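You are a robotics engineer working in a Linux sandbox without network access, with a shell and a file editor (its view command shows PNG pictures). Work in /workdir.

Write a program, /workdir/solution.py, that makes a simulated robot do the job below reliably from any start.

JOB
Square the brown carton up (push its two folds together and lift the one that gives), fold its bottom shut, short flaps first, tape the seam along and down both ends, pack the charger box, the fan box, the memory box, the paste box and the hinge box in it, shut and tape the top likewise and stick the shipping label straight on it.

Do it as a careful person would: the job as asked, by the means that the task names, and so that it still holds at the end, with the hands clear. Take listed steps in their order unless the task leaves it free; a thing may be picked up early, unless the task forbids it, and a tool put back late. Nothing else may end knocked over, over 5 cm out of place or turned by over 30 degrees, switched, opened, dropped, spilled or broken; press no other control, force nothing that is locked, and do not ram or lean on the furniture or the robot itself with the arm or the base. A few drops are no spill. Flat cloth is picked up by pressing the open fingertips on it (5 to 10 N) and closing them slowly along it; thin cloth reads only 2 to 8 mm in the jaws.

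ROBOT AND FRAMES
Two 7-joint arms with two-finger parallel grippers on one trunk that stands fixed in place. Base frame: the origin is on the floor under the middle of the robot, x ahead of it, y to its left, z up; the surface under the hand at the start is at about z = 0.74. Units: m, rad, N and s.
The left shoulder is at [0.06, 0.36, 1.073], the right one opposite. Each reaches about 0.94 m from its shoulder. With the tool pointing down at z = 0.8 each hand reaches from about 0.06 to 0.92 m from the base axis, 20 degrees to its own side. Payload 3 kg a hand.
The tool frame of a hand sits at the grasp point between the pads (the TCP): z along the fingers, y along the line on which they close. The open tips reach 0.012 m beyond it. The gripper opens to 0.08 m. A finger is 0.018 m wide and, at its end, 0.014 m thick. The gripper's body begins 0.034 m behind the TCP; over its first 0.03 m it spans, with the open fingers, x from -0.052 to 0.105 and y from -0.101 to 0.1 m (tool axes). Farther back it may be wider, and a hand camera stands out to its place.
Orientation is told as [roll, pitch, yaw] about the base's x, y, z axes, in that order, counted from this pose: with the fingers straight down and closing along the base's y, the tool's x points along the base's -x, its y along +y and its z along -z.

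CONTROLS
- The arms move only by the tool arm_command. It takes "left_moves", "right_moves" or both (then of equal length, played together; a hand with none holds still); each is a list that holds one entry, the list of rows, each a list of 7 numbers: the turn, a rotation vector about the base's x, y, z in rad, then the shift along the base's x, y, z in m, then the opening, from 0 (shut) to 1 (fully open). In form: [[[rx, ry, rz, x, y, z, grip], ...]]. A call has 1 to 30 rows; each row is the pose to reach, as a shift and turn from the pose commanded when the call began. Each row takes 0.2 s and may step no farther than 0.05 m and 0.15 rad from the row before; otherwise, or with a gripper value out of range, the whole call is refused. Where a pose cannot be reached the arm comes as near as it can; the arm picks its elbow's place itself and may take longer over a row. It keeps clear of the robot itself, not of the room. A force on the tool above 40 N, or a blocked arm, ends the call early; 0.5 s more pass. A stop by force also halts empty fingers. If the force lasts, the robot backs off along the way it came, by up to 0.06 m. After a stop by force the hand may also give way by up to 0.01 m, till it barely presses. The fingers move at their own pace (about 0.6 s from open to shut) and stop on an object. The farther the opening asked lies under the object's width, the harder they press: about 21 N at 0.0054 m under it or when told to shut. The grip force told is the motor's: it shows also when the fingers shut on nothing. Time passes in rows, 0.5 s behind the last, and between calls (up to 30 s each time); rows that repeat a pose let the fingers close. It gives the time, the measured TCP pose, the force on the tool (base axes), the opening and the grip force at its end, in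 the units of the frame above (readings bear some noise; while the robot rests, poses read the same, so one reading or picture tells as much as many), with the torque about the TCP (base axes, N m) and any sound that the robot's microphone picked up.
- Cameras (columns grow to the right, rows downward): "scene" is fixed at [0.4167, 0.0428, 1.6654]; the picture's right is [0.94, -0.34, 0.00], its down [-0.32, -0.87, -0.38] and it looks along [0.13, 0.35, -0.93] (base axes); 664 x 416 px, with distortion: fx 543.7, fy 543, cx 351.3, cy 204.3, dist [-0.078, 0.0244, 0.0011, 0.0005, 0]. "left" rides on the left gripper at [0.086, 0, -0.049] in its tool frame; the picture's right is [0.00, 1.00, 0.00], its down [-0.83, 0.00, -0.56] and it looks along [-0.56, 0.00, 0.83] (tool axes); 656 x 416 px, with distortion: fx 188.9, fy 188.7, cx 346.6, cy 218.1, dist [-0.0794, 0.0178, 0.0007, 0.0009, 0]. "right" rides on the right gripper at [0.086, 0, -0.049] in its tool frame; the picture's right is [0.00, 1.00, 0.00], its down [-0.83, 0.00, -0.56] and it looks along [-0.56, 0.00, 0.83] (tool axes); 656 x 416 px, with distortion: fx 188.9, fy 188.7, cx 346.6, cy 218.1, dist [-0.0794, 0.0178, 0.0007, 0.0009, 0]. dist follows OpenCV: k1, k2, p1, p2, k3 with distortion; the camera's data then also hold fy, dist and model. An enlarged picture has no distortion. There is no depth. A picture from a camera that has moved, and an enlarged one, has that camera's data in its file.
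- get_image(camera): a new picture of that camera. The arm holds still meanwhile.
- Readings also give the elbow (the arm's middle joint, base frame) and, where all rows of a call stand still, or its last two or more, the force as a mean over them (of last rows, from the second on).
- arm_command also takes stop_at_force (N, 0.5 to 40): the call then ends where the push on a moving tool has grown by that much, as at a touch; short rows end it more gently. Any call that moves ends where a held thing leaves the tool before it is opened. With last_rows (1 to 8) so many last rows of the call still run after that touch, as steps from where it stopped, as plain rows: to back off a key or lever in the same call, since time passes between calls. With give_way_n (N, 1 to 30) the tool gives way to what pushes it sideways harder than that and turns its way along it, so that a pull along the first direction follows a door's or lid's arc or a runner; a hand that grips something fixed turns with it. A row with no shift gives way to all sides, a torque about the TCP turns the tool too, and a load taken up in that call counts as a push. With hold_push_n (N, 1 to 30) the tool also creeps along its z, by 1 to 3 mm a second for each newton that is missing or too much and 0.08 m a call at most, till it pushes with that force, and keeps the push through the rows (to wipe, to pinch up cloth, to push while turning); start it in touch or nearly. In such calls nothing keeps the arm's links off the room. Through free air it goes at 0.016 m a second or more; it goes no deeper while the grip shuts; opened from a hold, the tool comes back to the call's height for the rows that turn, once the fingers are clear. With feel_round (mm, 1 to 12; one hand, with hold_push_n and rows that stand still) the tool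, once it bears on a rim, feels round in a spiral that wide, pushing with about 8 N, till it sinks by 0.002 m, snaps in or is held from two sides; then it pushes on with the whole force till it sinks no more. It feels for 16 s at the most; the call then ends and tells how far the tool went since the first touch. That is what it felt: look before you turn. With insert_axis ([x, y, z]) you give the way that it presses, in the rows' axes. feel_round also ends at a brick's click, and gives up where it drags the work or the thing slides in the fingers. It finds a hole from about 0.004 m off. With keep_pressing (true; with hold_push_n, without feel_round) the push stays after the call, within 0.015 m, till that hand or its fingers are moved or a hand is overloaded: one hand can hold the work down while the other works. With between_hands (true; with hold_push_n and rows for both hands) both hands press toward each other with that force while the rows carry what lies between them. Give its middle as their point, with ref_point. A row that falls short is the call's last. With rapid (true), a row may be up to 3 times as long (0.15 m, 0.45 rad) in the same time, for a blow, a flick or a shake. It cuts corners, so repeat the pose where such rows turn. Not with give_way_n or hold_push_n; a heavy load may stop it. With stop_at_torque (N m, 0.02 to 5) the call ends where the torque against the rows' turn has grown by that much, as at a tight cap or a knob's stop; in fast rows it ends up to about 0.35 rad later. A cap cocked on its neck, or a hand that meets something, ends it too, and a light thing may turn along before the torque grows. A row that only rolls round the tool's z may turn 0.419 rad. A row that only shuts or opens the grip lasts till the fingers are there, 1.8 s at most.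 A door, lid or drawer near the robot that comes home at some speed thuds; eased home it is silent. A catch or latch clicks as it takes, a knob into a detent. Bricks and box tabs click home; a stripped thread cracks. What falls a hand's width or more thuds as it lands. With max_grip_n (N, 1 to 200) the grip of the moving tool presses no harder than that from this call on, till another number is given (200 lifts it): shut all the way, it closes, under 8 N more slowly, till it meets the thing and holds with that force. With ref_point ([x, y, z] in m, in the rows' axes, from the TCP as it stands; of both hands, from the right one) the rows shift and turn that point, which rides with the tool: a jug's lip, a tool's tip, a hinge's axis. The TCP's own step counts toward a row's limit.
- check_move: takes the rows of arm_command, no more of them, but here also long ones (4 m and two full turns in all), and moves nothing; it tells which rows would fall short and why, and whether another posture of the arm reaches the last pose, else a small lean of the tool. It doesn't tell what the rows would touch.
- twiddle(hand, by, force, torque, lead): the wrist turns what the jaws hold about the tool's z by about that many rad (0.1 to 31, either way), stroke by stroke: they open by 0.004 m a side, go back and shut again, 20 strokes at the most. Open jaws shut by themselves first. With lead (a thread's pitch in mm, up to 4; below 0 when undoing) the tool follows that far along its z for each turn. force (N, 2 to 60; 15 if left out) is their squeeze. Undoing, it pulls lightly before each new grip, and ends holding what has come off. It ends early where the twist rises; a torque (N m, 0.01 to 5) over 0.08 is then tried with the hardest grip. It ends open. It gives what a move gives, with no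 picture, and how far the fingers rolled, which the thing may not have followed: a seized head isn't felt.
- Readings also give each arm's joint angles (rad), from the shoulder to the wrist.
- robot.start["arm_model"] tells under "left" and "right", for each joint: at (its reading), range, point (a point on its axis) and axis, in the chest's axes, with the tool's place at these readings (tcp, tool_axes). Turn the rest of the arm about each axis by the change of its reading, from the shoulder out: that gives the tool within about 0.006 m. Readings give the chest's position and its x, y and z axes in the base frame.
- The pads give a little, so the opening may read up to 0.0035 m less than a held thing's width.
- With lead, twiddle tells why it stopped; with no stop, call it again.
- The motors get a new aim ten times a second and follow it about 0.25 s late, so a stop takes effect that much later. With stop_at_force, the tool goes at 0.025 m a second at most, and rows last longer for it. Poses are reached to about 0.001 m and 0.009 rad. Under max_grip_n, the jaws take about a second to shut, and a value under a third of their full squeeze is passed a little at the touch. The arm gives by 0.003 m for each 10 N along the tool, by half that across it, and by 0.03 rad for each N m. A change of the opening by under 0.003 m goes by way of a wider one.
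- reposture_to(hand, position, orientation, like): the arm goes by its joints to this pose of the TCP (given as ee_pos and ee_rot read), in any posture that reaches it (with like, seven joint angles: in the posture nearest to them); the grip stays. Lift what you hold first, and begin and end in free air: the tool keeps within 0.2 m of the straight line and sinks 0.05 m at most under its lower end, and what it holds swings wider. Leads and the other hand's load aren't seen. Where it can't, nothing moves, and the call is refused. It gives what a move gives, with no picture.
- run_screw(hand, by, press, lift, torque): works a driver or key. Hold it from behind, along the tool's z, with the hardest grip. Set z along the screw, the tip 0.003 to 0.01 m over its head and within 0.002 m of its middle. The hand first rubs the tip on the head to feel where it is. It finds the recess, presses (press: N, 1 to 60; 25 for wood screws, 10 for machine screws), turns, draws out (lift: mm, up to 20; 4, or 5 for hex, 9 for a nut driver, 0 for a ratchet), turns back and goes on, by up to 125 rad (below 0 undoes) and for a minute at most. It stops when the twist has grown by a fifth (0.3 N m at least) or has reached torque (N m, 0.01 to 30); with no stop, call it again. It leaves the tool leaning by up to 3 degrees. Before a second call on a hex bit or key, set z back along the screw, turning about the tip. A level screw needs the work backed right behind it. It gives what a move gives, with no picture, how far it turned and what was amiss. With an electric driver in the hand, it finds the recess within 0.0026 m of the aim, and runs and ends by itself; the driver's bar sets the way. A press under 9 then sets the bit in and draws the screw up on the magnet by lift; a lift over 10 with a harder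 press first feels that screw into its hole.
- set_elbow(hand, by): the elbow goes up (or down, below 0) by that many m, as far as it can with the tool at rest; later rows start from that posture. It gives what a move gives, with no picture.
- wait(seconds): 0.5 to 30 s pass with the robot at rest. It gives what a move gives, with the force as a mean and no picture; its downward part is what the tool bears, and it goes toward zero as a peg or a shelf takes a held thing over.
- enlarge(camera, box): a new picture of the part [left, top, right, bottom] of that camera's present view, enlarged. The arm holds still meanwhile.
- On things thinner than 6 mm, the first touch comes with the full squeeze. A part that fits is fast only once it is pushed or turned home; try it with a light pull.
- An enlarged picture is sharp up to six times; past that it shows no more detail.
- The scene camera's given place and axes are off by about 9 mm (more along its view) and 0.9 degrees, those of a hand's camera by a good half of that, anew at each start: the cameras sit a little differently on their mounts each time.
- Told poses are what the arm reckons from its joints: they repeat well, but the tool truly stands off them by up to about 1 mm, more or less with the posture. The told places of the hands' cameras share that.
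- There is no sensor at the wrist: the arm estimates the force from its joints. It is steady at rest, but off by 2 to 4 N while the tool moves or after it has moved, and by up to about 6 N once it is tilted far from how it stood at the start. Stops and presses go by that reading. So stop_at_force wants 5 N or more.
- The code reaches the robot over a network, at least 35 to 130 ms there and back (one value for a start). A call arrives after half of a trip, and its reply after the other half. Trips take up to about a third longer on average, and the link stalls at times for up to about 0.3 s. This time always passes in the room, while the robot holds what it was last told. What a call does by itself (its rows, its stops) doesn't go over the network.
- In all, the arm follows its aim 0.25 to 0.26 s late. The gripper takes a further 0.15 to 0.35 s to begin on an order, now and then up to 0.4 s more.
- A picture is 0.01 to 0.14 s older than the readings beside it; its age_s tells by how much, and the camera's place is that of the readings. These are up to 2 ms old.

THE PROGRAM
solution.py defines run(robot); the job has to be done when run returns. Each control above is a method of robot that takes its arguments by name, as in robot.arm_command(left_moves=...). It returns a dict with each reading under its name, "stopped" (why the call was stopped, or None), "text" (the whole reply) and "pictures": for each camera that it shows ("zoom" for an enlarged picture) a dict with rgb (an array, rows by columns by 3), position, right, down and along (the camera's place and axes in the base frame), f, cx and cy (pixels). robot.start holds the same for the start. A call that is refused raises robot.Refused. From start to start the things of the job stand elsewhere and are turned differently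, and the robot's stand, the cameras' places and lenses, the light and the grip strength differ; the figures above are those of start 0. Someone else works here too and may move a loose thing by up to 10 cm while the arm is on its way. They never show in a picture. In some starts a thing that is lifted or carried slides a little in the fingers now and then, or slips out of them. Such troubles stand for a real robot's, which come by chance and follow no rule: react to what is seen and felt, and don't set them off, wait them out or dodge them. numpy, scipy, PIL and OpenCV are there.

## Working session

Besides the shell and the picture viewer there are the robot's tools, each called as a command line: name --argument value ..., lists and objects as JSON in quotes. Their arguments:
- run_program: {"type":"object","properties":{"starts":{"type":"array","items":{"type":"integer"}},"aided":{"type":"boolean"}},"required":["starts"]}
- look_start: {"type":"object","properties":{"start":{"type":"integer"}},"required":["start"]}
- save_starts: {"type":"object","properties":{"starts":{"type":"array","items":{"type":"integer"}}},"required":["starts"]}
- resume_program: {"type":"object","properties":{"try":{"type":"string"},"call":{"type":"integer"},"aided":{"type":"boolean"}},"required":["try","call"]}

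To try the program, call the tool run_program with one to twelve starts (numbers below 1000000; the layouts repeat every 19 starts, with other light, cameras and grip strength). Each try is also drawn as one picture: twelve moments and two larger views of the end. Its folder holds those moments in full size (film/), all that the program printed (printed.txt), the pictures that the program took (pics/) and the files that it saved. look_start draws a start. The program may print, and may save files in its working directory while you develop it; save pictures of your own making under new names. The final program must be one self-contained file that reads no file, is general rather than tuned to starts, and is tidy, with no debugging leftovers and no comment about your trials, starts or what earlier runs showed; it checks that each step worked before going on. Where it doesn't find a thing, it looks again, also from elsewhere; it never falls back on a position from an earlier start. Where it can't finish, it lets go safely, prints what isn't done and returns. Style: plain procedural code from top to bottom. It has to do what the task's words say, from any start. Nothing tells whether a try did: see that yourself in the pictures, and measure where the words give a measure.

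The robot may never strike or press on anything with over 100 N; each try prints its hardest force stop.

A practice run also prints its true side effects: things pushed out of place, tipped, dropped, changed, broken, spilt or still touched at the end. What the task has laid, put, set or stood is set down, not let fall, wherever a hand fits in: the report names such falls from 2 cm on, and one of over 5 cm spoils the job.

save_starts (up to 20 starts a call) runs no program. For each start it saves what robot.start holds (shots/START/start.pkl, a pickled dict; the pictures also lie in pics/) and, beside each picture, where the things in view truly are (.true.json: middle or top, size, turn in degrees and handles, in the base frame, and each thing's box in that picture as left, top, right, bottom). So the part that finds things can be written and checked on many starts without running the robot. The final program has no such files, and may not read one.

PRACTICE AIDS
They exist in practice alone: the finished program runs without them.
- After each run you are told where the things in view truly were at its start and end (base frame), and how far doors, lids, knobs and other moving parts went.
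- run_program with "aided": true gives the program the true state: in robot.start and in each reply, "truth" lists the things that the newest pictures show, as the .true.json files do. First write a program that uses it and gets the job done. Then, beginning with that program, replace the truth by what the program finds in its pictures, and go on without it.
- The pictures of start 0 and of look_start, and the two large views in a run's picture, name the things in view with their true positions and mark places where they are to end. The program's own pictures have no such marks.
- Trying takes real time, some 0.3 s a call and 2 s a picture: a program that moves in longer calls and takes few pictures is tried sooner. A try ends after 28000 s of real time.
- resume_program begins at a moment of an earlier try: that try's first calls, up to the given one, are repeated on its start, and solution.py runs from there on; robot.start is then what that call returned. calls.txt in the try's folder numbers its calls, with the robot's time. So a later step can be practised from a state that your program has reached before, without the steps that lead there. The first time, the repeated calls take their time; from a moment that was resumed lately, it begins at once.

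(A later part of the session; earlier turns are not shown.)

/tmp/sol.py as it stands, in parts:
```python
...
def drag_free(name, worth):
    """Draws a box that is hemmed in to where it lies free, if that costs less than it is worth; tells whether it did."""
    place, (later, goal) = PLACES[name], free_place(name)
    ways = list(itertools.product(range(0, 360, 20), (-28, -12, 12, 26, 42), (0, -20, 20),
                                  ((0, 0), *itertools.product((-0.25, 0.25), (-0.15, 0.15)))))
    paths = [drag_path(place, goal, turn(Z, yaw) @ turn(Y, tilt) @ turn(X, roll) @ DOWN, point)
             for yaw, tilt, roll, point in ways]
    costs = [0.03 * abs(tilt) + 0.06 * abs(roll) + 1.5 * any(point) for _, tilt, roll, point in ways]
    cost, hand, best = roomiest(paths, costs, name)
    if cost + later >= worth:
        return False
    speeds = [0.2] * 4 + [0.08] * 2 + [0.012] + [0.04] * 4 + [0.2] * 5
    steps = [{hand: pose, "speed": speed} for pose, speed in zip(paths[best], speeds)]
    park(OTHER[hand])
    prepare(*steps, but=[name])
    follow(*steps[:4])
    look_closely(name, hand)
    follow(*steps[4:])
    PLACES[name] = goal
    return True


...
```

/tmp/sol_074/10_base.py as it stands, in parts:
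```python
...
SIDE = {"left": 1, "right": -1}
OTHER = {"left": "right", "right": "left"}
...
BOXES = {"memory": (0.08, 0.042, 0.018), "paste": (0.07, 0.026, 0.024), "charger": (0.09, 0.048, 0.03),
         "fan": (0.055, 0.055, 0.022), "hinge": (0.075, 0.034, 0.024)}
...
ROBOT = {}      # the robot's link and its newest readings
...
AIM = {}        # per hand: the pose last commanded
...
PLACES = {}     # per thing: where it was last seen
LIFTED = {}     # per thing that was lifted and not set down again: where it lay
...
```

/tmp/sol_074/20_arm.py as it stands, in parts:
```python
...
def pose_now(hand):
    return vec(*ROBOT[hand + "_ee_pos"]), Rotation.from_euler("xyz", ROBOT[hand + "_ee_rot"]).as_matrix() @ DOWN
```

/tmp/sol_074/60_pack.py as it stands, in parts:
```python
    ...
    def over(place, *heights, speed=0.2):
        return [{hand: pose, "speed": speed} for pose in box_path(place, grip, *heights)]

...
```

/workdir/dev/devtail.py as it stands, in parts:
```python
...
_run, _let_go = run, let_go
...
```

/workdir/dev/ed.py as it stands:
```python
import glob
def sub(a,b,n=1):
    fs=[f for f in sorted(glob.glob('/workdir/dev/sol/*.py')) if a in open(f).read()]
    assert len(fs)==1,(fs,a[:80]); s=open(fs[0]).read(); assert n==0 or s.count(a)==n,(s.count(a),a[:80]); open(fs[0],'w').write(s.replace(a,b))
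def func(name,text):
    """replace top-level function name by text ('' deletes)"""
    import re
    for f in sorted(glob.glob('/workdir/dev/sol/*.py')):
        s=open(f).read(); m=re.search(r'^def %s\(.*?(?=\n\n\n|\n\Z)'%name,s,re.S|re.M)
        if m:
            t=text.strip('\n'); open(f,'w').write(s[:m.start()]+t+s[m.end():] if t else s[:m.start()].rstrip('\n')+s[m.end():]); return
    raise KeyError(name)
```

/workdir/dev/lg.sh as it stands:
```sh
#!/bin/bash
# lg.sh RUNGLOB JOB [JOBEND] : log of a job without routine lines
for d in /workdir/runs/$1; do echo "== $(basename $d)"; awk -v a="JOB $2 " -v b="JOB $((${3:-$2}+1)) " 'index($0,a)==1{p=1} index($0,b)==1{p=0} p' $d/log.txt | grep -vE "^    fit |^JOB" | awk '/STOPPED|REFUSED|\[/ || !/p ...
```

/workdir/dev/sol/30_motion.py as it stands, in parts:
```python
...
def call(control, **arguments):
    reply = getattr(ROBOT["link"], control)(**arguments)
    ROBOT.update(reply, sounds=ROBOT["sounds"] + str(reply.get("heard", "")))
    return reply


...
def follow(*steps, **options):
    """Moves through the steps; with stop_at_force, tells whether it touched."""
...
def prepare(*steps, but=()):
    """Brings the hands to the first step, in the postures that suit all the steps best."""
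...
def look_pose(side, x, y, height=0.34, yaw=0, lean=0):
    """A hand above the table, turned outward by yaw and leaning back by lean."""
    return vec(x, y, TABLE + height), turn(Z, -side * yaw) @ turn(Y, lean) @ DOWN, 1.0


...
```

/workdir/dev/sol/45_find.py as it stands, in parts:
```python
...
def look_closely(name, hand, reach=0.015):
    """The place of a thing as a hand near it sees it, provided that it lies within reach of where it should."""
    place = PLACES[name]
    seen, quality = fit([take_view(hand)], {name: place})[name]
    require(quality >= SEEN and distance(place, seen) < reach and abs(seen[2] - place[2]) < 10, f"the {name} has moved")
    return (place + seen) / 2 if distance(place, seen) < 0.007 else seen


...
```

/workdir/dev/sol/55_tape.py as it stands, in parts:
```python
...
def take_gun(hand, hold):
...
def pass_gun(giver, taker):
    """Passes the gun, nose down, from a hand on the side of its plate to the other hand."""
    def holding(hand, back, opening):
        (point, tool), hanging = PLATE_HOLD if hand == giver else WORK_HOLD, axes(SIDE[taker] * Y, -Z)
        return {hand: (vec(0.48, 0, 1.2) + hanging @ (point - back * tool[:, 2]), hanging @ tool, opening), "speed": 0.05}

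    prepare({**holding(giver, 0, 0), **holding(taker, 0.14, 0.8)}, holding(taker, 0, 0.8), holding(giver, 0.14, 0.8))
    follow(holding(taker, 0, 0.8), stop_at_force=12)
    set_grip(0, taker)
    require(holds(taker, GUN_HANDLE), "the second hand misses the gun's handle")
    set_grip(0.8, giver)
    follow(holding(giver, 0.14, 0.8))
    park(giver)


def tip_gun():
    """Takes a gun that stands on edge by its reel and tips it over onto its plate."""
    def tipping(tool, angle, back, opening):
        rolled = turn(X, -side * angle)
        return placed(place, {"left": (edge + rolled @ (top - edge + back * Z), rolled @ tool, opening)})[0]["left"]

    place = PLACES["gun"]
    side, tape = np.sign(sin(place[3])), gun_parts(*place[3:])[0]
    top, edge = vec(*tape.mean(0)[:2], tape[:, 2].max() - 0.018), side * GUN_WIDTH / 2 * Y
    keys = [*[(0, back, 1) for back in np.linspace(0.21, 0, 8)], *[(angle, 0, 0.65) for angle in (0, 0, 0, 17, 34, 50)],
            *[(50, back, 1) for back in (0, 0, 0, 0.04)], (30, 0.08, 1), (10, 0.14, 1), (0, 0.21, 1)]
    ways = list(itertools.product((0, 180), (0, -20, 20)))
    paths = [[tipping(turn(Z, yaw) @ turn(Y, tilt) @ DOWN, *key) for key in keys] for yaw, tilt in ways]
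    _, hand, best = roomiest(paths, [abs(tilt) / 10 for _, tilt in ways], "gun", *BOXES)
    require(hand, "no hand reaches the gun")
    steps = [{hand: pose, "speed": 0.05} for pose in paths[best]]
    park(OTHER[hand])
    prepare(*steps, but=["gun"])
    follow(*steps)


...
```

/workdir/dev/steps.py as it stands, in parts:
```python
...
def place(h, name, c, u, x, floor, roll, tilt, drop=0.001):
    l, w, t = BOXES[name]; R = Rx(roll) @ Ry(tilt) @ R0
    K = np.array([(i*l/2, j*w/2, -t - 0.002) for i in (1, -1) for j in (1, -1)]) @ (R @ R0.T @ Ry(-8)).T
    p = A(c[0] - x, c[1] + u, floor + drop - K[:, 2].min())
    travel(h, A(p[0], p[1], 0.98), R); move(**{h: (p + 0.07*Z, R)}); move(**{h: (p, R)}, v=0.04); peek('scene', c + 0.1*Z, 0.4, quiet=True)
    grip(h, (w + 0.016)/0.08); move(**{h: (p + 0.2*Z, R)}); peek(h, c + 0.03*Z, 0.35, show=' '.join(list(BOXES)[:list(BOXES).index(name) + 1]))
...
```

```bash
cd /workdir; cp -r dev/sol /tmp/sol_075; cd dev; python3 - <<'E'
from ed import *
func('park','''
def park(hand, work=(0, 0)):
    """Takes a hand out of the other's way; the right one, which stays low, also keeps off the place of the work."""
    prepare({hand: look_pose(1, 0.5, 0.38, 0.68, 90) if hand == "left" else
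             look_pose(-1, 0.42, min(work[1], 0) - 0.32, 0.45, 90)})
''')
sub('''    park(giver)''','''    park(giver, LIFTED["gun"])''')
sub('''    park(OTHER[hand])
    prepare(*steps, but=["gun"])''','''    park(OTHER[hand], place)
    prepare(*steps, but=["gun"])''')
sub('''    park(OTHER[hand])
    take_gun(hand, askew_hold)''','''    park(OTHER[hand], np.minimum(PLACES["gun"], LIFTED["gun"]))
    take_gun(hand, askew_hold)''')
sub('''    park(OTHER[hand])
    prepare(*steps, but=[name])''','''    park(OTHER[hand], place)
    prepare(*steps, but=[name])''')
sub('''    park(OTHER[hand])
    prepare(*over(place''','''    park(OTHER[hand], place)
    prepare(*over(place''')
sub('''    follow(*steps[4:])
    PLACES[name] = goal''','''    follow(*steps[4:10], stop_at_force=25)
    follow(*steps[10:])
    PLACES[name] = goal''')
sub('''f"the {name} has moved")''','''
            f"the {name}{' box' * (name in BOXES)} is not where it should be")''')
sub('''abs(seen[2] - place[2]) < 10, \n''','''abs(seen[2] - place[2]) < 10,\n''')
E
cd ..; cat > dev/x_mid.py <<'E'
def _patch():
    LIFTED['gun'] = PLACES['gun']; _D['n'] = 119
    call('wait', seconds=1)
    for h in SIDE: AIM[h] = (*pose_now(h), ROBOT[h + '_opening'] / .08)
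    _let_go()
E
sed -n 117,122p runs/075_start140/calls.txt; grep -h "roomiest plan_pick" -B1 runs/075_*/log.txt | grep -A1 "locate" | paste - - - 2>/dev/null | awk '{print $3,$4,$(NF-3),$(NF-2)}' | grep left | sort -t, -k2 -n | head -12
grep -h "plan_label" runs/075_*/log.txt; grep -h "^      label" runs/075_*/log.txt
python3 dev/build.py resume=075_start140:3 last=3 extra=dev/x_mid.py; cat dev/dry3.py; cat dev/dry2.py
```

```text
117 303.2 s arm_command
118 305.0 s arm_command
119 305.8 s arm_command
120 308.4 s reposture_to
121 309.6 s reposture_to
122 310.7 s reposture_to
hinge (0.7656,-0.0002,83.6) 1.7 left
paste (0.6603,0.0284,89.9) 1.9 left
paste (0.7625,0.0311,55.9) 0.5 left
paste (0.7645,0.0347,88.9) 1.4 left
hinge (0.7089,0.0408,33.6) 0.5 left
paste (0.7773,0.0432,153.2) 0.7 left
paste (0.7493,0.0462,50.6) 0.5 left
hinge (0.6409,0.0604,49.3) 0.4 left
memory (0.6947,0.0717,94.5) 1.2 left
paste (0.7641,0.1024,89.7) 7.1 left
paste (0.7592,0.1025,90.0) 3.5 left
paste (0.6646,0.1107,25.3) 0.5 left
    plan_label ['right', 50, 30, -1] (cpu 1.6)
    plan_label ['right', 50, 30, -1] (cpu 1.8)
    plan_label ['left', 40, 30, 1] (cpu 1.7)
    plan_label ['left', 40, 0, -1] (cpu 1.6)
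    plan_label ['left', 40, 30, 1] (cpu 1.6)
    plan_label ['left', 50, 20, -1] (cpu 1.7)
    plan_label ['left', 40, 10, -1] (cpu 1.6)
    plan_label ['left', 40, 30, 1] (cpu 1.7)
    plan_label ['right', 50, 40, 1] (cpu 1.8)
    plan_label ['right', 50, 20, -1] (cpu 1.7)
    plan_label ['left', 50, 10, -1] (cpu 1.4)
      label (0.4170,0.4187,-9.5) ERR(1,-1) 0.5
      label (0.4262,0.4561,6.7) ERR(0,-2) 0.7
      label (0.5088,0.4494,2.3) ERR(1,-1) 0.3
      label (0.4220,0.5286,15.0) ERR(1,-1) 0.0
      label (0.5239,0.4401,0.0) ERR(1,0) 0.0
      label (0.4871,0.4356,-25.4) ERR(0,-0) -0.4
      label (0.5272,0.4265,-12.8) ERR(0,2) 0.2
      label (0.5736,0.4389,0.1) ERR(1,-1) 0.1
      label (0.4101,0.4543,-1.8) ERR(-1,-1) 0.2
      label (0.4498,0.4326,-8.7) ERR(-0,1) 0.3
      label (0.4169,0.4186,-9.5) ERR(1,-1) 0.5
      label (0.5505,0.4421,-12.4) ERR(-0,0) 0.6
resume /workdir/runs/075_start140 call 91 t 263.8 ['90 262.0 s wait', '91 263.8 s arm_command', '92 265.6 s reposture_to']
1879 lines
"""dry run of one job from a recorded state: dry3.py RUNGLOB JOB [v]"""
import sys; sys.path.insert(0,'/workdir/dev')
from dry2 import *
import copy
def job(d):
    j=int(sys.argv[2]); D=pickle.load(open(d+'/dev.pkl','rb'))
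    if j not in D['states']: return ''
    s=D['states'][j]; M=load(); R=Fake(M,int(d.split('start')[-1])%19,'v' in sys.argv[3:])
    for h in M.SIDE: M.model_arm(h,D['start'])
    for k in ('PLACES','CAMERAS','AIM','ROBOT','LIFTED','TAPED'): getattr(M,k).update(s.get(k,{}))
    M.ROBOT['link']=R; R.q={h:M.joints_now(h) for h in M.SIDE}; R.cmd={h:M.AIM[h][:2] for h in M.SIDE}; R.g={h:M.AIM[h][2] for h in M.SIDE}
    M.take_view=lambda *a,**k:None; M.locate=lambda *a,**k:True; M.shows=lambda *a,**k:0; M.print=lambda *a:R.out.append(str(a[0])[:150])
    exec(open('/workdir/dev/dry_stubs.py').read(),M.__dict__)
    jobs=[(M.survey,),(M.square_up,),(M.fold_shut,'bottom'),(M.tape_shut,'bottom'),(M.open_for_packing,),*[(M.pack,n) for n in M.PACKING],(M.fold_shut,'top'),(M.tape_shut,'top'),(M.stick_label,)]
    try: jobs[j][0](*jobs[j][1:])
    except SystemError: pass
    except Exception: R.out.append(traceback.format_exc()[-900:])
    o=['  %s: %s'%(k,' '.join('%s %.0f'%(n,v*1000) for n,v in W.items())) for k,W in R.W.items() if W and not any(x in k for x in os.environ.get('HIDE','@').split(','))]
    return '\n'.join(['== %s: %d calls'%(os.path.basename(d),R.n)]+o+[x for x in R.out if x.strip()])
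if __name__=='__main__':
    with Pool(2) as P: print('\n'.join(x for x in P.map(job,sorted(glob.glob('/workdir/runs/'+sys.argv[1])),1) if x))
"""dry run of dev/sol on layouts with stubbed perception: dry2.py 0,1,2 [v] [jobs substring]"""
import os; os.environ['OMP_NUM_THREADS']='1'; os.environ['OPENBLAS_NUM_THREADS']='1'
import sys,glob,pickle,time,inspect,traceback; sys.path.insert(0,'/workdir/dev')
import numpy as np, warnings; warnings.simplefilter('ignore')
from truth import TRUTH
from multiprocessing import Pool
np.set_printoptions(precision=2,suppress=True,linewidth=220)
SRC=''.join(open(f).read() for f in sorted(glob.glob('/workdir/dev/sol/*.py'))); STUBS=open('/workdir/dev/dry_stubs.py').read()
def source(): return SRC
def load():
    import types; M=types.ModuleType('sol'); open('/tmp/sol.py','w').write(source()); exec(compile(source(),'/tmp/sol.py','exec'),M.__dict__); M.cv2.setNumThreads(1); return M
LOW=('call','follow','prepare','travel','set_grip','<listcomp>','<lambda>','run')
class Fake:
    class Refused(Exception): pass
    def __init__(s,M,layout,verbose):
        s.M=M; s.start=pickle.load(open('/workdir/shots/%d/start.pkl'%(layout%19),'rb')); s.verbose=verbose; s.t=0; s.n=0; s.W={}; s.out=[]
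        s.q={h:np.array([s.start[h+'_joint angles']],float) for h in M.SIDE}; s.cmd={h:(np.array(s.start[h+'_ee_pos']),M.DOWN) for h in M.SIDE}; s.g={h:1. for h in M.SIDE}
    def where(s):
        f=sys._getframe(); st=[]
        while f:
            if f.f_code.co_filename=='/tmp/sol.py' and f.f_code.co_name not in LOW: st.append((f.f_code.co_name,f.f_locals,f.f_lineno))
            f=f.f_back
        return st
    def reply(s):
        M=s.M; r={'stopped':None,'time_s':s.t,'heard':'rip, snap' if not s.verbose else 'rip'}; st=s.where(); fn=st[0][0] if st else ''
        for h in s.q:
            p,R=s.cmd[h]; o=s.g[h]*.08
            if o==0: o={'move_carton':.003,**{k:.022 for k in ('take_gun','run_tape','stick_on_wall','lay_gun','tape_shut','pass_gun')}}.get(fn,M.PLACES[st[0][1]['name']][4] if fn in('pick','put_in') and st[0][1]['name'] in M.PLACES else 0)
            r.update({h+'_ee_pos':list(p),h+'_ee_rot':list(M.Rotation.from_matrix(R@M.DOWN).as_euler('xyz')),h+'_joint angles':list(s.q[h][0]),h+'_force':[0,8*M.SIDE[h],0],h+'_opening':o})
        return r
    def check(s,tag=''):
        M=s.M; st=s.where(); key=(st[0][0]+':'+str(st[0][1].get('end',st[0][1].get('name',st[0][1].get('kind',''))))[:3]) if st else '-'
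        if s.verbose: key+=':%d'%st[0][2]
        W=s.W.setdefault(key+tag,{})
        def put(k,v,lim):
            if v<lim and v<W.get(k,9): W[k]=v
        B={h:M.arm_balls(h,s.q[h])[0] for h in s.q}
        for h in B:
            a=M.ARMS[h]; m=np.minimum(s.q[h][0]-a['range'][:,0],a['range'][:,1]-s.q[h][0]); put(h[0]+'.q%d'%(m.argmin()+1),m.min(),.08)
            if 'table' not in M.PLACES: continue
            fixed=M.obstacles(*[n for n in M.PLACES if n!='table']); obs={'table':fixed[:1],'wall':fixed[1:2],'equip':fixed[2:]}
            for n in M.PLACES:
                if n not in('table','label','packing') and not (n=='gun' and (s.g['right']==0 or key.startswith(('take_gun','lay_gun'))) and h=='right' and any(x[0]=='tape_shut' for x in st)) and not(st and n==st[0][1].get('name')): obs[n]=M.obstacles(*[k for k in M.PLACES if k!=n])
            for n,b in obs.items():
                for part,sel in (('arm',(a['link']>0)&(a['link']<7)),('hand',a['link']==7)):
                    if part=='hand' and n in M.HINGE and not key.startswith(('pick','put_in','take_gun','look','park','lay_gun','take_label')) and not tag: continue
                    if n in('flat',*M.HINGE) and key.startswith(('stand_up','turn_over','move_c','draw_flat','push_f')) and not tag: continue
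                    put('%s.%s/%s'%(h[0],part,n),float(M.clearance(B[h][sel],a['radius'][sel],b)),.012 if part=='arm' else .006)
            far,near=a['link']>=5,a['link']==0; put(h[0]+'.self',M.ball_gap(B[h][far],a['radius'][far],B[h][near],a['radius'][near]),.03)
        put('arms',M.ball_gap(B['left'],M.ARMS['left']['radius'],B['right'],M.ARMS['right']['radius']),.03)
    def arm_command(s,left_moves=None,right_moves=None,**kw):
        M=s.M; Rot=M.Rotation; s.n+=1; mv={h:np.array(m[0]) for h,m in (('left',left_moves),('right',right_moves)) if m}; base=dict(s.cmd)
        for h,m in mv.items():
            d=np.diff(np.vstack([np.zeros(6),m[:,:6]]),axis=0); Rs=Rot.from_rotvec(np.vstack([np.zeros(3),m[:,:3]]))
            assert not(len(m)>30 or np.linalg.norm(d[:,3:],axis=1).max()>.05 or (Rs[1:]*Rs[:-1].inv()).magnitude().max()>.15 or m[:,6].min()<0 or m[:,6].max()>1),'rows'
        N=len(next(iter(mv.values())))
        for i in range(N):
            for h,m in mv.items():
                p=base[h][0]+m[i,3:6]; R=Rot.from_rotvec(m[i,:3]).as_matrix()@base[h][1]; s.g[h]=m[i,6]
                s.q[h],e=M.solve_joints(h,s.q[h],p,R,4); s.cmd[h]=(p,R)
                if e[0]>0.003: W=s.W.setdefault('<'.join(x[0] for x in s.where()[:2])+str(s.where()[0][1].get('end',''))+' SHORT',{}); W[h]=max(W.get(h,0),e[0])
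            if (N-1-i)%3==0: s.check()
            s.t+=.2
        s.t+=.7; return s.reply()
    def reposture_to(s,hand,position,orientation,like):
        M=s.M; s.n+=1; R=M.Rotation.from_euler('xyz',orientation).as_matrix()@M.DOWN; p=np.array(position); q0=s.q[hand]
        q,e=M.solve_joints(hand,np.array([like]),p,R,20)
        for k in np.linspace(0,1,8)[1:]: s.q[hand]=q0+(q-q0)*k; s.check('~')
        if s.verbose: s.out.append('   %s %s q %s'%(s.where()[0][0],hand,q[0]))
        s.cmd[hand]=(p,R); s.t+=1+abs(q-q0).max(); return s.reply()
    def wait(s,seconds): s.n+=1; s.t+=seconds; return s.reply()
def mixed(M,layout):
    rng=np.random.default_rng(layout); table=truth_places(M,layout%19)['table']; table[1]=rng.choice([.14,.14,.19,.19,.24]); g=np.linspace(-.5,.5,13)
    def rel(n): P=truth_places(M,int(rng.integers(19))); p=P[n].copy(); p[:2]+=table[:2]-P['table'][:2]; return p
    while True:
        M.PLACES.clear(); M.PLACES.update(table=table,leaflet=table+(.105,0,0),gun=rel('gun'))
        for n in ('feeder','flat',*M.BOXES):
            for _ in range(30):
                p=rel(n); p[:3]+=rng.normal(size=3)*(.006,.004,3); c=M.shape(n,p)[0]; e=c[[4,2]]-c[0]; pts=np.array([c.mean(0)+a*e[0]+b*e[1] for a in g for b in g]); pts[:,2]=.746
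                if M.clearance(pts,0,M.obstacles('table'))>.012 and pts[:,1].max()<table[1]+.39: M.PLACES[n]=p; break
            else: break
        else: return dict(M.PLACES,label=M.PLACES['feeder'])
def truth_places(M,layout):
    if layout>18: return mixed(M,layout)
    T=TRUTH[layout]; v=M.vec; P={'table':v(T['gun'][0]+.148,T['gun'][1]+.301,0)}
    P['leaflet']=M.moved(v(*T['leaflet']),(-.0965,0,0)) if 'leaflet' in T else P['table']+(.105,0,0)
    P.update(gun=v(*T['gun'],0,0,0),label=v(*T['label'],.075),feeder=v(*T['label'],.075),flat=v(*T['flat']))
    for n in M.BOXES: P[n]=v(*T[n],*M.BOXES[n])
    return P
def one(layout):
    M=load(); R=Fake(M,layout,'v' in sys.argv[2:]); t=time.time()
    def survey():
        M.PLACES.update(truth_places(M,layout))
        for pose in M.LOOKS[1:]+M.LOOKS[:1]: M.look(*pose)
    M.survey=survey; M.take_view=lambda *a,**k:None; M.locate=lambda *a,**k:True; M.shows=lambda *a,**k:0; M.print=lambda *a:R.out.append(str(a[0])[:150])
    exec(STUBS,M.__dict__)
    try: M.run(R)
    except SystemError: pass
    except Exception: R.out.append(traceback.format_exc()[-900:])
    o=['  %s: %s'%(k,' '.join('%s %.0f'%(n,v*1000) for n,v in W.items())) for k,W in R.W.items() if W and not any(x in k for x in os.environ.get('HIDE','@').split(','))]
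    return '\n'.join(['== %d: %d calls, %.0f s sim, cpu %.0f'%(layout,R.n,R.t,time.time()-t)]+o+[x for x in R.out if 'The carton is packed' not in x])
if __name__=='__main__':
    L=range(19) if sys.argv[1]=='all' else range(*map(int,sys.argv[1].split('-'))) if '-' in sys.argv[1] else [int(x) for x in sys.argv[1].split(',')]
    with Pool(2) as P: print('\n'.join(P.map(one,L,1)))
```

resume_program --try "075_start140" --call 119 --aided true

```text
start 140: the program ran to its end; ended at 522 s after 105 calls; force stops 0; side effects: none; picture: runs/076_start140/film.png
truly, at the start (base frame, m): brown carton middle [0.536, 0.172, 0.742], turned -77.0 degrees; charger box middle [0.628, 0.445, 0.755], turned -50.0 degrees; brown carton inside top [0.497, 0.164, 0.818], turned -77.0 degrees; fan box middle [0.752, 0.233, 0.751], turned -162.0 degrees; memory box middle [0.698, 0.135, 0.749], turned -89.0 degrees; paste box middle [0.765, 0.103, 0.752], turned 90.0 degrees; hinge box middle [0.766, 0.0, 0.752], turned 84.0 degrees; shipping label middle [0.416, 0.42, 0.815], turned -100.0 degrees; label feeder middle [0.442, 0.415, 0.777], turned -100.0 degrees; brown carton back bottom flap middle [0.487, 0.008, 0.751], turned to 0.0 degrees (shut 90.0, open 0.0); brown carton right bottom flap middle [0.498, -0.026, 0.744], turned to -0.0 degrees (shut 90.0, open 0.0); brown carton back wall middle [0.569, 0.026, 0.751], turned to 178.0 degrees (shut 90.0, open 0.0); red tape gun middle [0.552, -0.161, 0.769], turned 10.0 degrees; brown carton left wall middle [0.528, 0.207, 0.748], turned to 2.0 degrees (shut 90.0, open 0.0); brown carton left bottom flap middle [0.45, 0.189, 0.748], turned to 0.0 degrees (shut 90.0, open 0.0); brown carton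 left top flap middle [0.606, 0.224, 0.748], turned to 0.0 degrees (shut 90.0, open 0.0)
truly, at the end (base frame, m): brown carton middle [0.452, 0.175, 0.861], turned -166.0 degrees; charger box middle [0.628, 0.445, 0.755], turned -50.0 degrees; brown carton inside top [0.471, 0.101, 0.901], turned -166.0 degrees; fan box middle [0.752, 0.233, 0.751], turned -162.0 degrees; memory box middle [0.698, 0.135, 0.749], turned -89.0 degrees; paste box middle [0.765, 0.103, 0.752], turned 90.0 degrees; hinge box middle [0.766, 0.0, 0.752], turned 84.0 degrees; shipping label middle [0.416, 0.42, 0.815], turned -100.0 degrees; brown carton front bottom flap middle [0.461, 0.138, 0.907], turned to 90.3 degrees (shut 90.0, open 0.0); brown carton back bottom flap middle [0.477, 0.062, 0.907], turned to 90.3 degrees (shut 90.0, open 0.0); brown carton left bottom flap middle [0.541, 0.119, 0.903], turned to 90.4 degrees (shut 90.0, open 0.0); brown carton back wall middle [0.487, 0.025, 0.861], turned to 91.4 degrees (shut 90.0, open 0.0); brown carton right bottom flap middle [0.398, 0.081, 0.903], turned to 90.0 degrees (shut 90.0, open 0.0); brown carton left wall middle [0.578, 0.128, 0.861], turned to 88.6 degrees (shut 90.0, open 0.0); brown carton right wall middle [0.361, 0.072, 0.861], turned to 88.6 degrees (shut 90.0, open 0.0); brown carton front top flap middle [0.452, 0.175, 0.778], turned to 0.9 degrees (shut 90.0, open 0.0)
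truly, parts that move: brown carton back bottom flap turns from 90 (shut) to 0 (open) degrees: 0 at the start, -0.3 to 90.3 on the way, 90.3 at the end; brown carton right bottom flap turns from 90 (shut) to 0 (open) degrees: -0 at the start, -0 to 147.7 on the way, 90 at the end; brown carton back wall turns from 90 (shut) to 0 (open) degrees: 178 at the start, 45 to 178 on the way, 91.4 at the end; brown carton left wall turns from 90 (shut) to 0 (open) degrees: 2 at the start, 2 to 135 on the way, 88.6 at the end; brown carton left bottom flap turns from 90 (shut) to 0 (open) degrees: 0 at the start, 0 to 149.1 on the way, 90.4 at the end; brown carton left top flap turns from 90 (shut) to 0 (open) degrees: 0 at the start, 0 to 0.3 on the way, 0.3 at the end; brown carton front bottom flap turns from 90 (shut) to 0 (open) degrees: 0 at the start, -0.5 to 90.3 on the way, 90.3 at the end; brown carton front top flap turns from 90 (shut) to 0 (open) degrees: 0 at the start, 0 to 1.5 on the way, 0.9 at the end
```

```bash
cd /workdir; W=200 N=80 dev/lg.sh '076_start140' 3
```

```text
== 076_start140
    locate True gun (0.4542,-0.2088,41.8,178.7,-4.5) ERR(-2,3) 0.8  
    roomiest return_gun:12 0.4 left 0
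#149 t363 rp park:2<return_gun:15 r q(-0.0,-0.2,0.0,2.0,-0.0,1.3,-2.2) dq0.02
#150 t365 rp park:2<return_gun:15 r q(-0.4,-0.5,-0.0,2.3,0.0,1.4,-2.0) dq0.01
#152 t367 rp take_gun:3<return_gun:16 l q(0.6,0.3,0.1,1.6,-0.3,1.3,-1.8) dq0.03
#153 t369 rp take_gun:3<return_gun:16 l q(1.1,0.6,0.1,1.4,-0.5,1.4,-1.0) dq0.05
#155 t372 mv take_gun:4 |l e(0,-1,1) F(-1,0,0) o47.5
#157 t374 mv take_gun:6 |l F(1,0,0) o47.5
#158 t376 mv take_gun:7 |l F(1,0,-1) o47.5
#159 t378 mv take_gun:8 |l F(0,0,0) o22.0
#160 t379 mv take_gun:13 |l e(0,0,1) F(0,1,-5) o22.0
#161 t381 mv take_gun:13 |l F(0,0,-6) o22.0
#162 t385 rp pass_gun:6<return_gun:18 l q(-0.2,-0.4,0.5,2.2,1.5,1.2,-1.7) dq0.03
#163 t390 rp pass_gun:6<return_gun:18 r q(0.6,-0.5,-0.4,2.3,1.1,1.2,1.4) dq0.01
#165 t398 mv pass_gun:7 |r F(2,3,0) o63.8
#166 t400 mv pass_gun:8 |r F(1,3,0) o22.0
#167 t401 mv pass_gun:10 |l F(1,2,-2) o63.8
#168 t404 mv pass_gun:11 |l e(1,0,0) F(0,1,-3) o63.8
#169 t407 rp park:2<pass_gun:12 l q(-0.1,-0.1,0.0,1.3,-0.0,2.0,-1.6) dq0.02
#171 t412 rp lay_gun:6<return_gun:20 r q(0.4,-0.3,-0.0,2.6,-0.1,0.5,0.3) dq0.01
#173 t415 mv lay_gun:7 |r F(3,2,0) o22.0
#174 t421 mv lay_gun:8 |r e(-1,0,13) F(1,2,-1) o22.0 STOPPED stopped in row 24 (right hand): the force on the tool changed by as much as was asked; the commanded pose now lies on the row's line, as fa
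#175 t422 mv lay_gun:10 |r e(1,-1,0) F(2,0,0) o47.9
#176 t425 mv lay_gun:11 |r e(2,0,-1) F(2,1,-2) o47.9
#178 t427 mv lay_gun:15 |r e(2,-1,-2) F(-1,2,-3) o47.9
    locate True bottom (0.4696,0.0994,14.4,1.7,78.7,84.1,56.1,55.4) ERR(-1,-1) 0.4 bbf=53 bw=91 fbf=53 ftf=0 lbf=90 lw=89 rbf=90 rw=89 
    locate True gun (0.5483,-0.1570,10.9,0.0,0.0,0.0) ERR(-1,2) -0.1  
#184 t437 rp use_gun:6<tape_shut:4 l q(0.5,-0.4,-0.0,2.5,0.0,1.0,-2.4) dq0.01
#186 t440 rp take_gun:3<use_gun:7 r q(0.4,-0.3,0.0,2.6,-0.1,0.5,0.3) dq0.01
#188 t443 mv take_gun:4 |r F(1,0,-2) o47.9
#190 t445 mv take_gun:6 |r e(0,-1,0) F(-1,2,-4) o47.9
#191 t447 mv take_gun:7 |r F(1,0,-1) o47.9
#192 t448 mv take_gun:8 |r F(1,0,-1) o22.0
#193 t449 mv take_gun:13 |r e(-1,-1,0) F(2,-1,-5) o22.0
#194 t452 mv take_gun:13 |r e(0,0,-1) F(-1,3,-7) o22.0
#195 t454 rp use_gun:10<tape_shut:4 r q(1.0,-0.3,-0.6,2.6,-0.4,0.6,0.5) dq0.05
#197 t461 mv run_tape:4 |l e(0,-1,5) F(0,0,13) o42.6 |r F(2,1,-4) o22.0
#198 t462 mv run_tape:4 |l e(0,-1,5) F(-1,-1,12) o42.6 |r e(0,-1,0) F(2,2,-4) o22.0
#199 t464 mv tape_runs:4 |r F(2,3,-3) o22.0 [heard: rip]
#200 t467 mv tape_runs:4 |r e(-1,0,0) F(5,3,-4) o22.0 [heard: rip]
#201 t469 mv run_tape:6 |r F(1,1,-2) o22.0
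#202 t471 mv feel_slide:5 |r e(0,0,5) F(4,2,9) o22.0 [heard: rip]
#203 t473 mv tape_runs:4 |r e(1,-1,5) F(4,3,8) o22.0 [heard: rip]
#204 t479 mv tape_runs:4 |l F(0,1,0) o43.7 |r e(1,0,3) F(3,3,5) o22.0 [heard: rip, rip, rip]
#205 t486 mv tape_runs:4 |l F(1,0,1) o59.7 |r e(0,-1,1) F(3,4,4) o22.4 [heard: rip, rip]
#206 t489 mv tape_runs:4 |l e(0,-1,5) F(-2,1,10) o60.0 |r e(0,-1,0) F(2,1,-3) o22.0
#207 t491 mv tape_runs:4 |r e(-1,0,0) F(0,1,-3) o22.0 [heard: rip]
#208 t493 mv tape_runs:4 |r e(-1,-1,0) F(0,3,-3) o22.0 [heard: rip]
#209 t496 mv run_tape:15 |r e(-1,-1,1) F(4,1,-6) o22.0 [heard: snap]
#210 t499 mv use_gun:15 |l F(1,0,-1) o59.7 |r e(0,-1,0) F(1,5,-4) o22.0
#211 t502 mv use_gun:18 |r e(0,-1,-1) F(0,-1,-6) o22.0
#213 t505 mv lay_gun:7 |r F(1,0,-5) o22.0
#214 t509 mv lay_gun:8 |r e(0,0,15) F(0,1,-6) o22.0 STOPPED stopped in row 19 (right hand): the force on the tool changed by as much as was asked; the commanded pose now lies on the row's line, as far
#215 t511 mv lay_gun:10 |r F(2,2,-2) o47.9
#216 t513 mv lay_gun:11 |r e(-1,0,0) F(2,3,-3) o47.9
#218 t515 mv lay_gun:15 |r e(0,0,-1) F(1,1,-4) o47.9
    locate True bottom (0.4697,0.1006,14.9,1.9,77.2,80.8,79.9,80.0) ERR(-1,0) 0.9 bbf=90 bw=91 fbf=90 ftf=1 lbf=90 lw=89 rbf=90 rw=89 
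    shows bottom 0.07 
    shows bottom 0.20 
    END 3 bbf=90 bw=91 fbf=90 ftf=1 lbf=90 lw=89 rbf=90 rw=89
STOPPED AS ASKED
```

View /workdir/runs/076_start140/film.png

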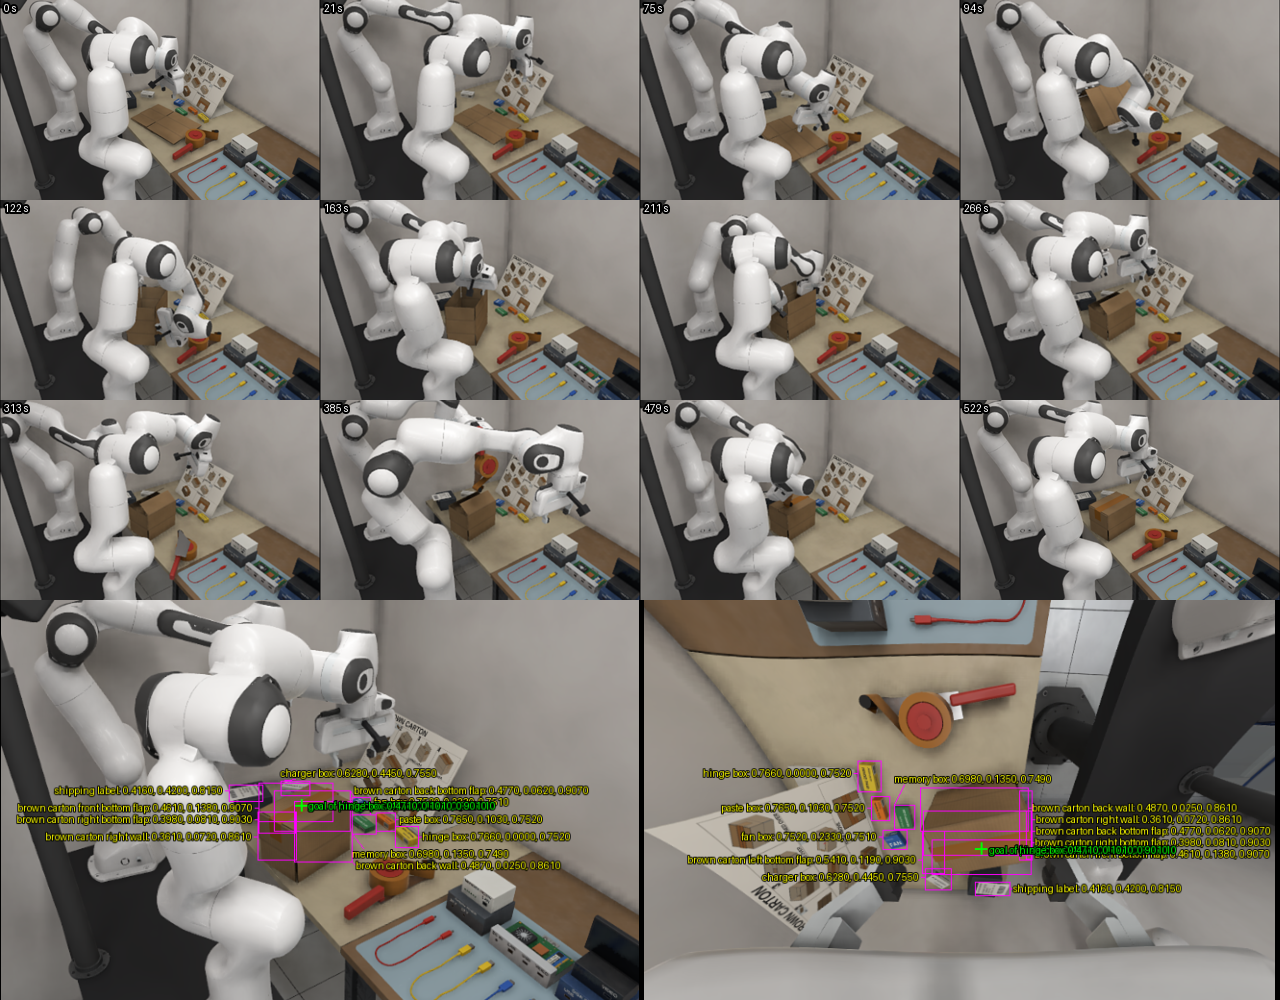

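```bash
cd /workdir; cat dev/sol/10_base.py dev/sol/20_arm.py
```

```text
"""Sets up a flat carton, tapes its bottom, packs five boxes, tapes its top and labels it.

Lengths are in metres and angles in degrees, joint angles excepted. A pose of a hand is
(position, axes, opening). A place of a thing is (x, y, yaw, ...) on the table.
"""
import itertools

import cv2
import numpy as np
from scipy.optimize import least_squares
from scipy.spatial.transform import Rotation

X, Y, Z = np.eye(3)
SIDE = {"left": 1, "right": -1}
OTHER = {"left": "right", "right": "left"}
DOWN = np.diag([-1.0, 1.0, -1.0])       # tool axes with the fingers down, closing along y
TABLE = 0.74
TABLE_SIZE = (0.7, 0.8)
TIP = 0.0122                            # from the TCP to the fingertips
ROWS = 30                               # in one call
TRIES = 3
ROOMY, CRAMPED = 3, 20                  # costs of a hand's way to a thing: the most that is good, and that is possible

# The carton: its inside, its hinges from the middle, their heights with each end up, and the flaps' length.
INNER = (0.22, 0.15)
HALF = {"short": 0.112, "long": 0.0768}
HINGE = {"bottom": {"short": 0.1635, "long": 0.167}, "top": {"short": 0.088, "long": 0.0927}}
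FLAP = 0.076
CARD = 0.0035
FLAT = (0.243, 0.372)
FOLD_GRIP = -0.026                      # where the folds are held, from their middle
CLASP_HEIGHT = 0.109                    # where the walls are held to turn the carton over
FLAPS = {"short": slice(4, 6), "long": slice(6, 8)}     # in the carton's place, and among its parts
SPREAD = {"short": -90, "long": -82}    # how far the top flaps are bent outward; half of it stays
AJAR = 53                               # where long flaps rest after they were held shut
LABEL = (0.114, 0.076)
LABEL_GRIP = 0.021                      # from where the label bends to the fingertips that hold it
LABEL_SPOT = np.array([0, 0.036, 0.0947])
LEAFLET = (0.42, 0.3)
FEEDER = (0.108, 0.12, 0.075)
BOXES = {"memory": (0.08, 0.042, 0.018), "paste": (0.07, 0.026, 0.024), "charger": (0.09, 0.048, 0.03),
         "fan": (0.055, 0.055, 0.022), "hinge": (0.075, 0.034, 0.024)}
# The tape gun lying on its side, from its middle, with x toward its nose.
GUN_ROLLER = np.array([0.1415, -0.0505, 0.0])
GUN_WIDTH = 0.058
GUN_HANDLE = 0.022
GUN_ON_EDGE = ((90, -7, 0.017), (-90, -20, 0.021))      # its roll, pitch and rise on each edge
ROLLER = 0.0115
DABS = (0.043, 0.017)                   # how far down the end walls the tape is pressed on
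DAB_LEAN = {1: 90, -1: 18}              # the handle's slope at the far and the near wall

ROBOT = {}      # the robot's link and its newest readings
ARMS = {}       # per hand: the model of the arm
AIM = {}        # per hand: the pose last commanded
CAMERAS = {}    # per hand: the colour of the table and the error of the mount
PLACES = {}     # per thing: where it was last seen
LIFTED = {}     # per thing that was lifted and not set down again: where it lay
TAPED = set()   # the stretches of tape that were heard to run


class Trouble(Exception):
    """A step that did not work."""


def require(condition, trouble):
    if not condition:
        raise Trouble(trouble)


# ---------------------------------------------------------------- geometry

def vec(*values):
    return np.array(values, float)


def sin(angle):
    return np.sin(np.radians(angle))


def cos(angle):
    return np.cos(np.radians(angle))


def turn(axis, angle):
    return cv2.Rodrigues(axis * np.radians(angle))[0]


def wrap(angle, period=360):
    return (angle + period / 2) % period - period / 2


def axes(along, camera_side):
    """Tool axes with the fingers along one direction and the camera toward another."""
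    y = np.cross(along, camera_side)
    y = y / np.linalg.norm(y)
    return np.column_stack([np.cross(y, along), y, along])


def at(place, points):
    """Points given in the frame of a place on the table, in the base frame."""
    return np.asarray(points, float) @ turn(Z, place[2]).T + (place[0], place[1], TABLE)


def moved(place, shift):
    """The place shifted along its own axes."""
    return vec(*at(place, shift)[:2], *place[2:])


def distance(first, second):
    return np.hypot(first[0] - second[0], first[1] - second[1])


def spot(ahead, left, yaw=0):
    """A place, told from the middle of the table's near edge."""
    return PLACES["table"] + (ahead - TABLE_SIZE[0] / 2, left, yaw)


def block(middle, size, tilt=0):
    """The corners of a block, tilted about y; corners 4, 2 and 1 adjoin corner 0 along x, y and z."""
    corners = np.array(list(itertools.product((-0.5, 0.5), repeat=3))) * size
    return corners @ turn(Y, tilt).T + middle


def clearance(points, radii, blocks):
    """The least gap between a set of balls (last axis but one) and the blocks."""
    least = np.full(points.shape[:-2], 1.0)
    for corners in blocks:
        edges = corners[[4, 2, 1]] - corners[0]
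        size = np.linalg.norm(edges, axis=1)
        beyond = np.abs((points - corners.mean(0)) @ (edges.T / size)) - size / 2
        gaps = np.linalg.norm(np.maximum(beyond, 0), axis=-1) + np.minimum(beyond.max(-1), 0) - radii
        least = np.minimum(least, gaps.min(-1))
    return least


# ---------------------------------------------------------------- the things' shapes, as convex parts

def carton_parts(end, skew, *flaps):
    """Walls and upper flaps of the carton with that end up; a flap's angle is 0 upright and 90 shut."""
    parts = []
    for (kind, azimuth), angle in zip((("short", 0), ("short", 180), ("long", 90), ("long", 270)), flaps):
        width = INNER[kind == "short"]
        hinge = vec(HALF[kind], 0, HINGE[end][kind])
        wall = block(hinge * (1, 1, 0.5), (0.001, width, hinge[2]))
        flap = block(hinge + FLAP / 2 * vec(-sin(angle), 0, cos(angle)), (0.001, width - 0.006, FLAP - 0.002), -angle)
        parts += [part @ turn(Z, azimuth).T for part in (wall, flap)]
    return [part + np.outer(part[:, 1], X) * sin(skew) for part in parts[::2] + parts[1::2]]


def gun_frame(roll, pitch, rise):
    """The gun's middle and axes in the frame of its place; it rises where it lies on other things."""
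    return (GUN_WIDTH / 2 + rise) * Z, turn(Y, pitch) @ turn(X, roll)


def gun_parts(roll, pitch, rise):
    """The gun's tape and handle, and blocks round the rest; rolled over, its plate hides part of the handle."""
    angles, length = np.arange(0, 360, 20), 0.128 if cos(roll) > 0 else 0.106
    tape = np.vstack([np.c_[0.038 + 0.054 * cos(angles), 0.01 + 0.054 * sin(angles), 0 * angles + z]
                      for z in (-0.025, 0.025)])
    handle = block((length / 2 - 0.151, -0.017, 0), (length, GUN_HANDLE, 0.03))
    nose = block((0.12, -0.04, 0), (0.07, 0.05, GUN_WIDTH))
    reel = [block(0, (0.108, 0.045, GUN_WIDTH)) @ turn(Z, angle) + (0.038, 0.01, 0) for angle in (0, 45, 90, 135)]
    middle, lying = gun_frame(roll, pitch, rise)
    return [middle + part @ lying.T for part in (tape, handle, nose, *reel)]


def leaflet_part(height):
    """The leaflet from its foot up to a height along its leaning sheet."""
    return block(height / 2 * vec(sin(25), 0, cos(25)), (0.002, LEAFLET[0], height), 25)


def shape(name, place):
    """The convex parts that make the outline of a thing at a place."""
    if name in HINGE:
        parts = carton_parts(name, *place[3:])
    elif name in BOXES:
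        parts = [block((0, 0, place[5] / 2), place[3:])]
    elif name == "gun":
        parts = gun_parts(*place[3:])[:2]
    elif name == "flat":
        parts = [block((0, 0, 0.005), (*FLAT, 0.008))]
    elif name == "label":
        parts = [block((0, 0, place[3]), (*LABEL, 0.0004))]
    elif name == "feeder":
        parts = [block((0.031, 0, FEEDER[2] / 2), FEEDER)]
    else:
        parts = [leaflet_part(0.05)]
    return [at(place, part) for part in parts]


# ---------------------------------------------------------------- the arms' model

def model_arm(hand, start):
    """Joint axes of an arm, and balls that cover its links: (link, middle, radius)."""
    arm = {key: np.array(value, float) for key, value in start["arm_model"][hand].items()}
    arm["range"][3, 0] = 0.62   # the arm is at full stretch well before the elbow's stop
    point, tcp = arm["point"] + start["chest position"], arm["tcp"] + start["chest position"]
    axis = arm["axis"] / np.linalg.norm(arm["axis"], axis=1, keepdims=True)
    nearest = []
    for i in range(6):
        along = np.linalg.lstsq(np.c_[axis[i], -axis[i + 1]], point[i + 1] - point[i], rcond=None)[0]
        nearest.append((point[i] + along[0] * axis[i], point[i + 1] + along[1] * axis[i + 1]))
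    shoulder, (elbow, forearm), wrist, flange = nearest[0][0], nearest[3], nearest[4][0], nearest[5][1]
    neck = wrist + 0.52 * (forearm - wrist)
    inward = -SIDE[hand] * axis[5]
    x, y, z = arm["tool_axes"]
    rods = [(0, shoulder - 0.3 * Z, shoulder, 0.08, 4), (3, shoulder, elbow, 0.06, 4),
            (3, elbow - 0.055 * axis[3], elbow + 0.055 * axis[3], 0.058, 3), (4, forearm, neck, 0.056, 4),
            (5, neck + 0.06 * inward, wrist + 0.09 * inward, 0.033, 5), (5, wrist, wrist + 0.08 * inward, 0.055, 3),
            (6, wrist, flange, 0.046, 3), (6, flange - 0.04 * z, flange + 0.075 * z, 0.045, 4),
            (7, tcp - 0.06 * z - 0.078 * y, tcp - 0.06 * z + 0.078 * y, 0.026, 9),
            (7, tcp - 0.085 * z - 0.075 * y, tcp - 0.085 * z + 0.075 * y, 0.028, 7),
            (7, tcp - 0.058 * z + 0.09 * x - 0.009 * y, tcp - 0.058 * z + 0.09 * x + 0.009 * y, 0.021, 2),
            (7, tcp - 0.079 * z + 0.065 * x, tcp - 0.1 * z + 0.04 * x, 0.021, 2),
            (7, tcp - 0.046 * z - 0.04 * x, tcp - 0.066 * z - 0.04 * x, 0.016, 2)]
    balls = [(link, a + k * (b - a), radius) for link, a, b, radius, n in rods for k in np.linspace(0, 1, n)]
    arm["link"], arm["middle"], arm["radius"] = (np.array(column) for column in zip(*balls))
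    ARMS[hand] = dict(arm, point=point, axis=axis, tcp=tcp, shoulder=shoulder)


def link_frames(hand, joints):
    """Turn and shift of each link, for many sets of joint angles at once."""
    arm = ARMS[hand]
    turns, shifts = [np.tile(np.eye(3), (len(joints), 1, 1))], [np.zeros((len(joints), 3))]
    for axis, point, angle in zip(arm["axis"], arm["point"], (joints - arm["at"]).T[:, :, None, None]):
        cross = np.cross(np.eye(3), axis)
        turns.append(turns[-1] @ (np.eye(3) + np.sin(angle) * cross + (1 - np.cos(angle)) * (cross @ cross)))
        shifts.append(shifts[-1] + (turns[-2] - turns[-1]) @ point)
    return np.stack(turns, 1), np.stack(shifts, 1)


def arm_balls(hand, joints):
    arm = ARMS[hand]
    turns, shifts = link_frames(hand, joints)
    return np.einsum("nbij,bj->nbi", turns[:, arm["link"]], arm["middle"]) + shifts[:, arm["link"]]


def tool_poses(hand, joints):
    turns, shifts = link_frames(hand, joints)
    return turns[:, 7] @ ARMS[hand]["tcp"] + shifts[:, 7], turns[:, 7] @ ARMS[hand]["tool_axes"].T


def finger_balls(openings):
    """For each opening, balls that cover the fingers, in the tool's frame; and their radii."""
    balls = np.array([(x, side * out, z, radius) for side in (1, -1) for x in (-0.003, 0.003)
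                      for out, z, radius in ((0.007, 0.005, 0.008), (0.009, -0.008, 0.01), (0.015, -0.025, 0.012))])
    return balls[:, :3] + np.multiply.outer(openings, 0.04 * Y * np.sign(balls[:, :3])), balls[:, 3]


def solve_joints(hand, joints, position, tool, rounds):
    """Moves each set of joint angles toward its pose by the least change; also tells how far off it ends."""
    arm = ARMS[hand]
    for done in range(rounds + 1):
        turns, shifts = link_frames(hand, joints)
        tcp = turns[:, 7] @ arm["tcp"] + shifts[:, 7]
        twist = Rotation.from_matrix(tool @ arm["tool_axes"] @ turns[:, 7].transpose(0, 2, 1)).as_rotvec()
        error = np.hstack([position - tcp, 0.3 * twist])
        if done == rounds:
            return joints, np.linalg.norm(error, axis=1)
        axis = np.einsum("nkij,kj->nki", turns[:, :7], arm["axis"])
        point = np.einsum("nkij,kj->nki", turns[:, :7], arm["point"]) + shifts[:, :7]
        effect = np.concatenate([np.cross(axis, tcp[:, None] - point), 0.3 * axis], axis=2)
        step = (effect @ np.linalg.solve(effect.transpose(0, 2, 1) @ effect + 1e-4 * np.eye(6), error[..., None]))[..., 0]
        step /= np.maximum(1, np.abs(step).max(1, keepdims=True) / 0.3)
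        joints = np.clip(joints + step, *arm["range"].T)


def joints_now(hand):
    return np.array([ROBOT[hand + "_joint angles"]], float)


def pose_now(hand):
    return vec(*ROBOT[hand + "_ee_pos"]), Rotation.from_euler("xyz", ROBOT[hand + "_ee_rot"]).as_matrix() @ DOWN
```

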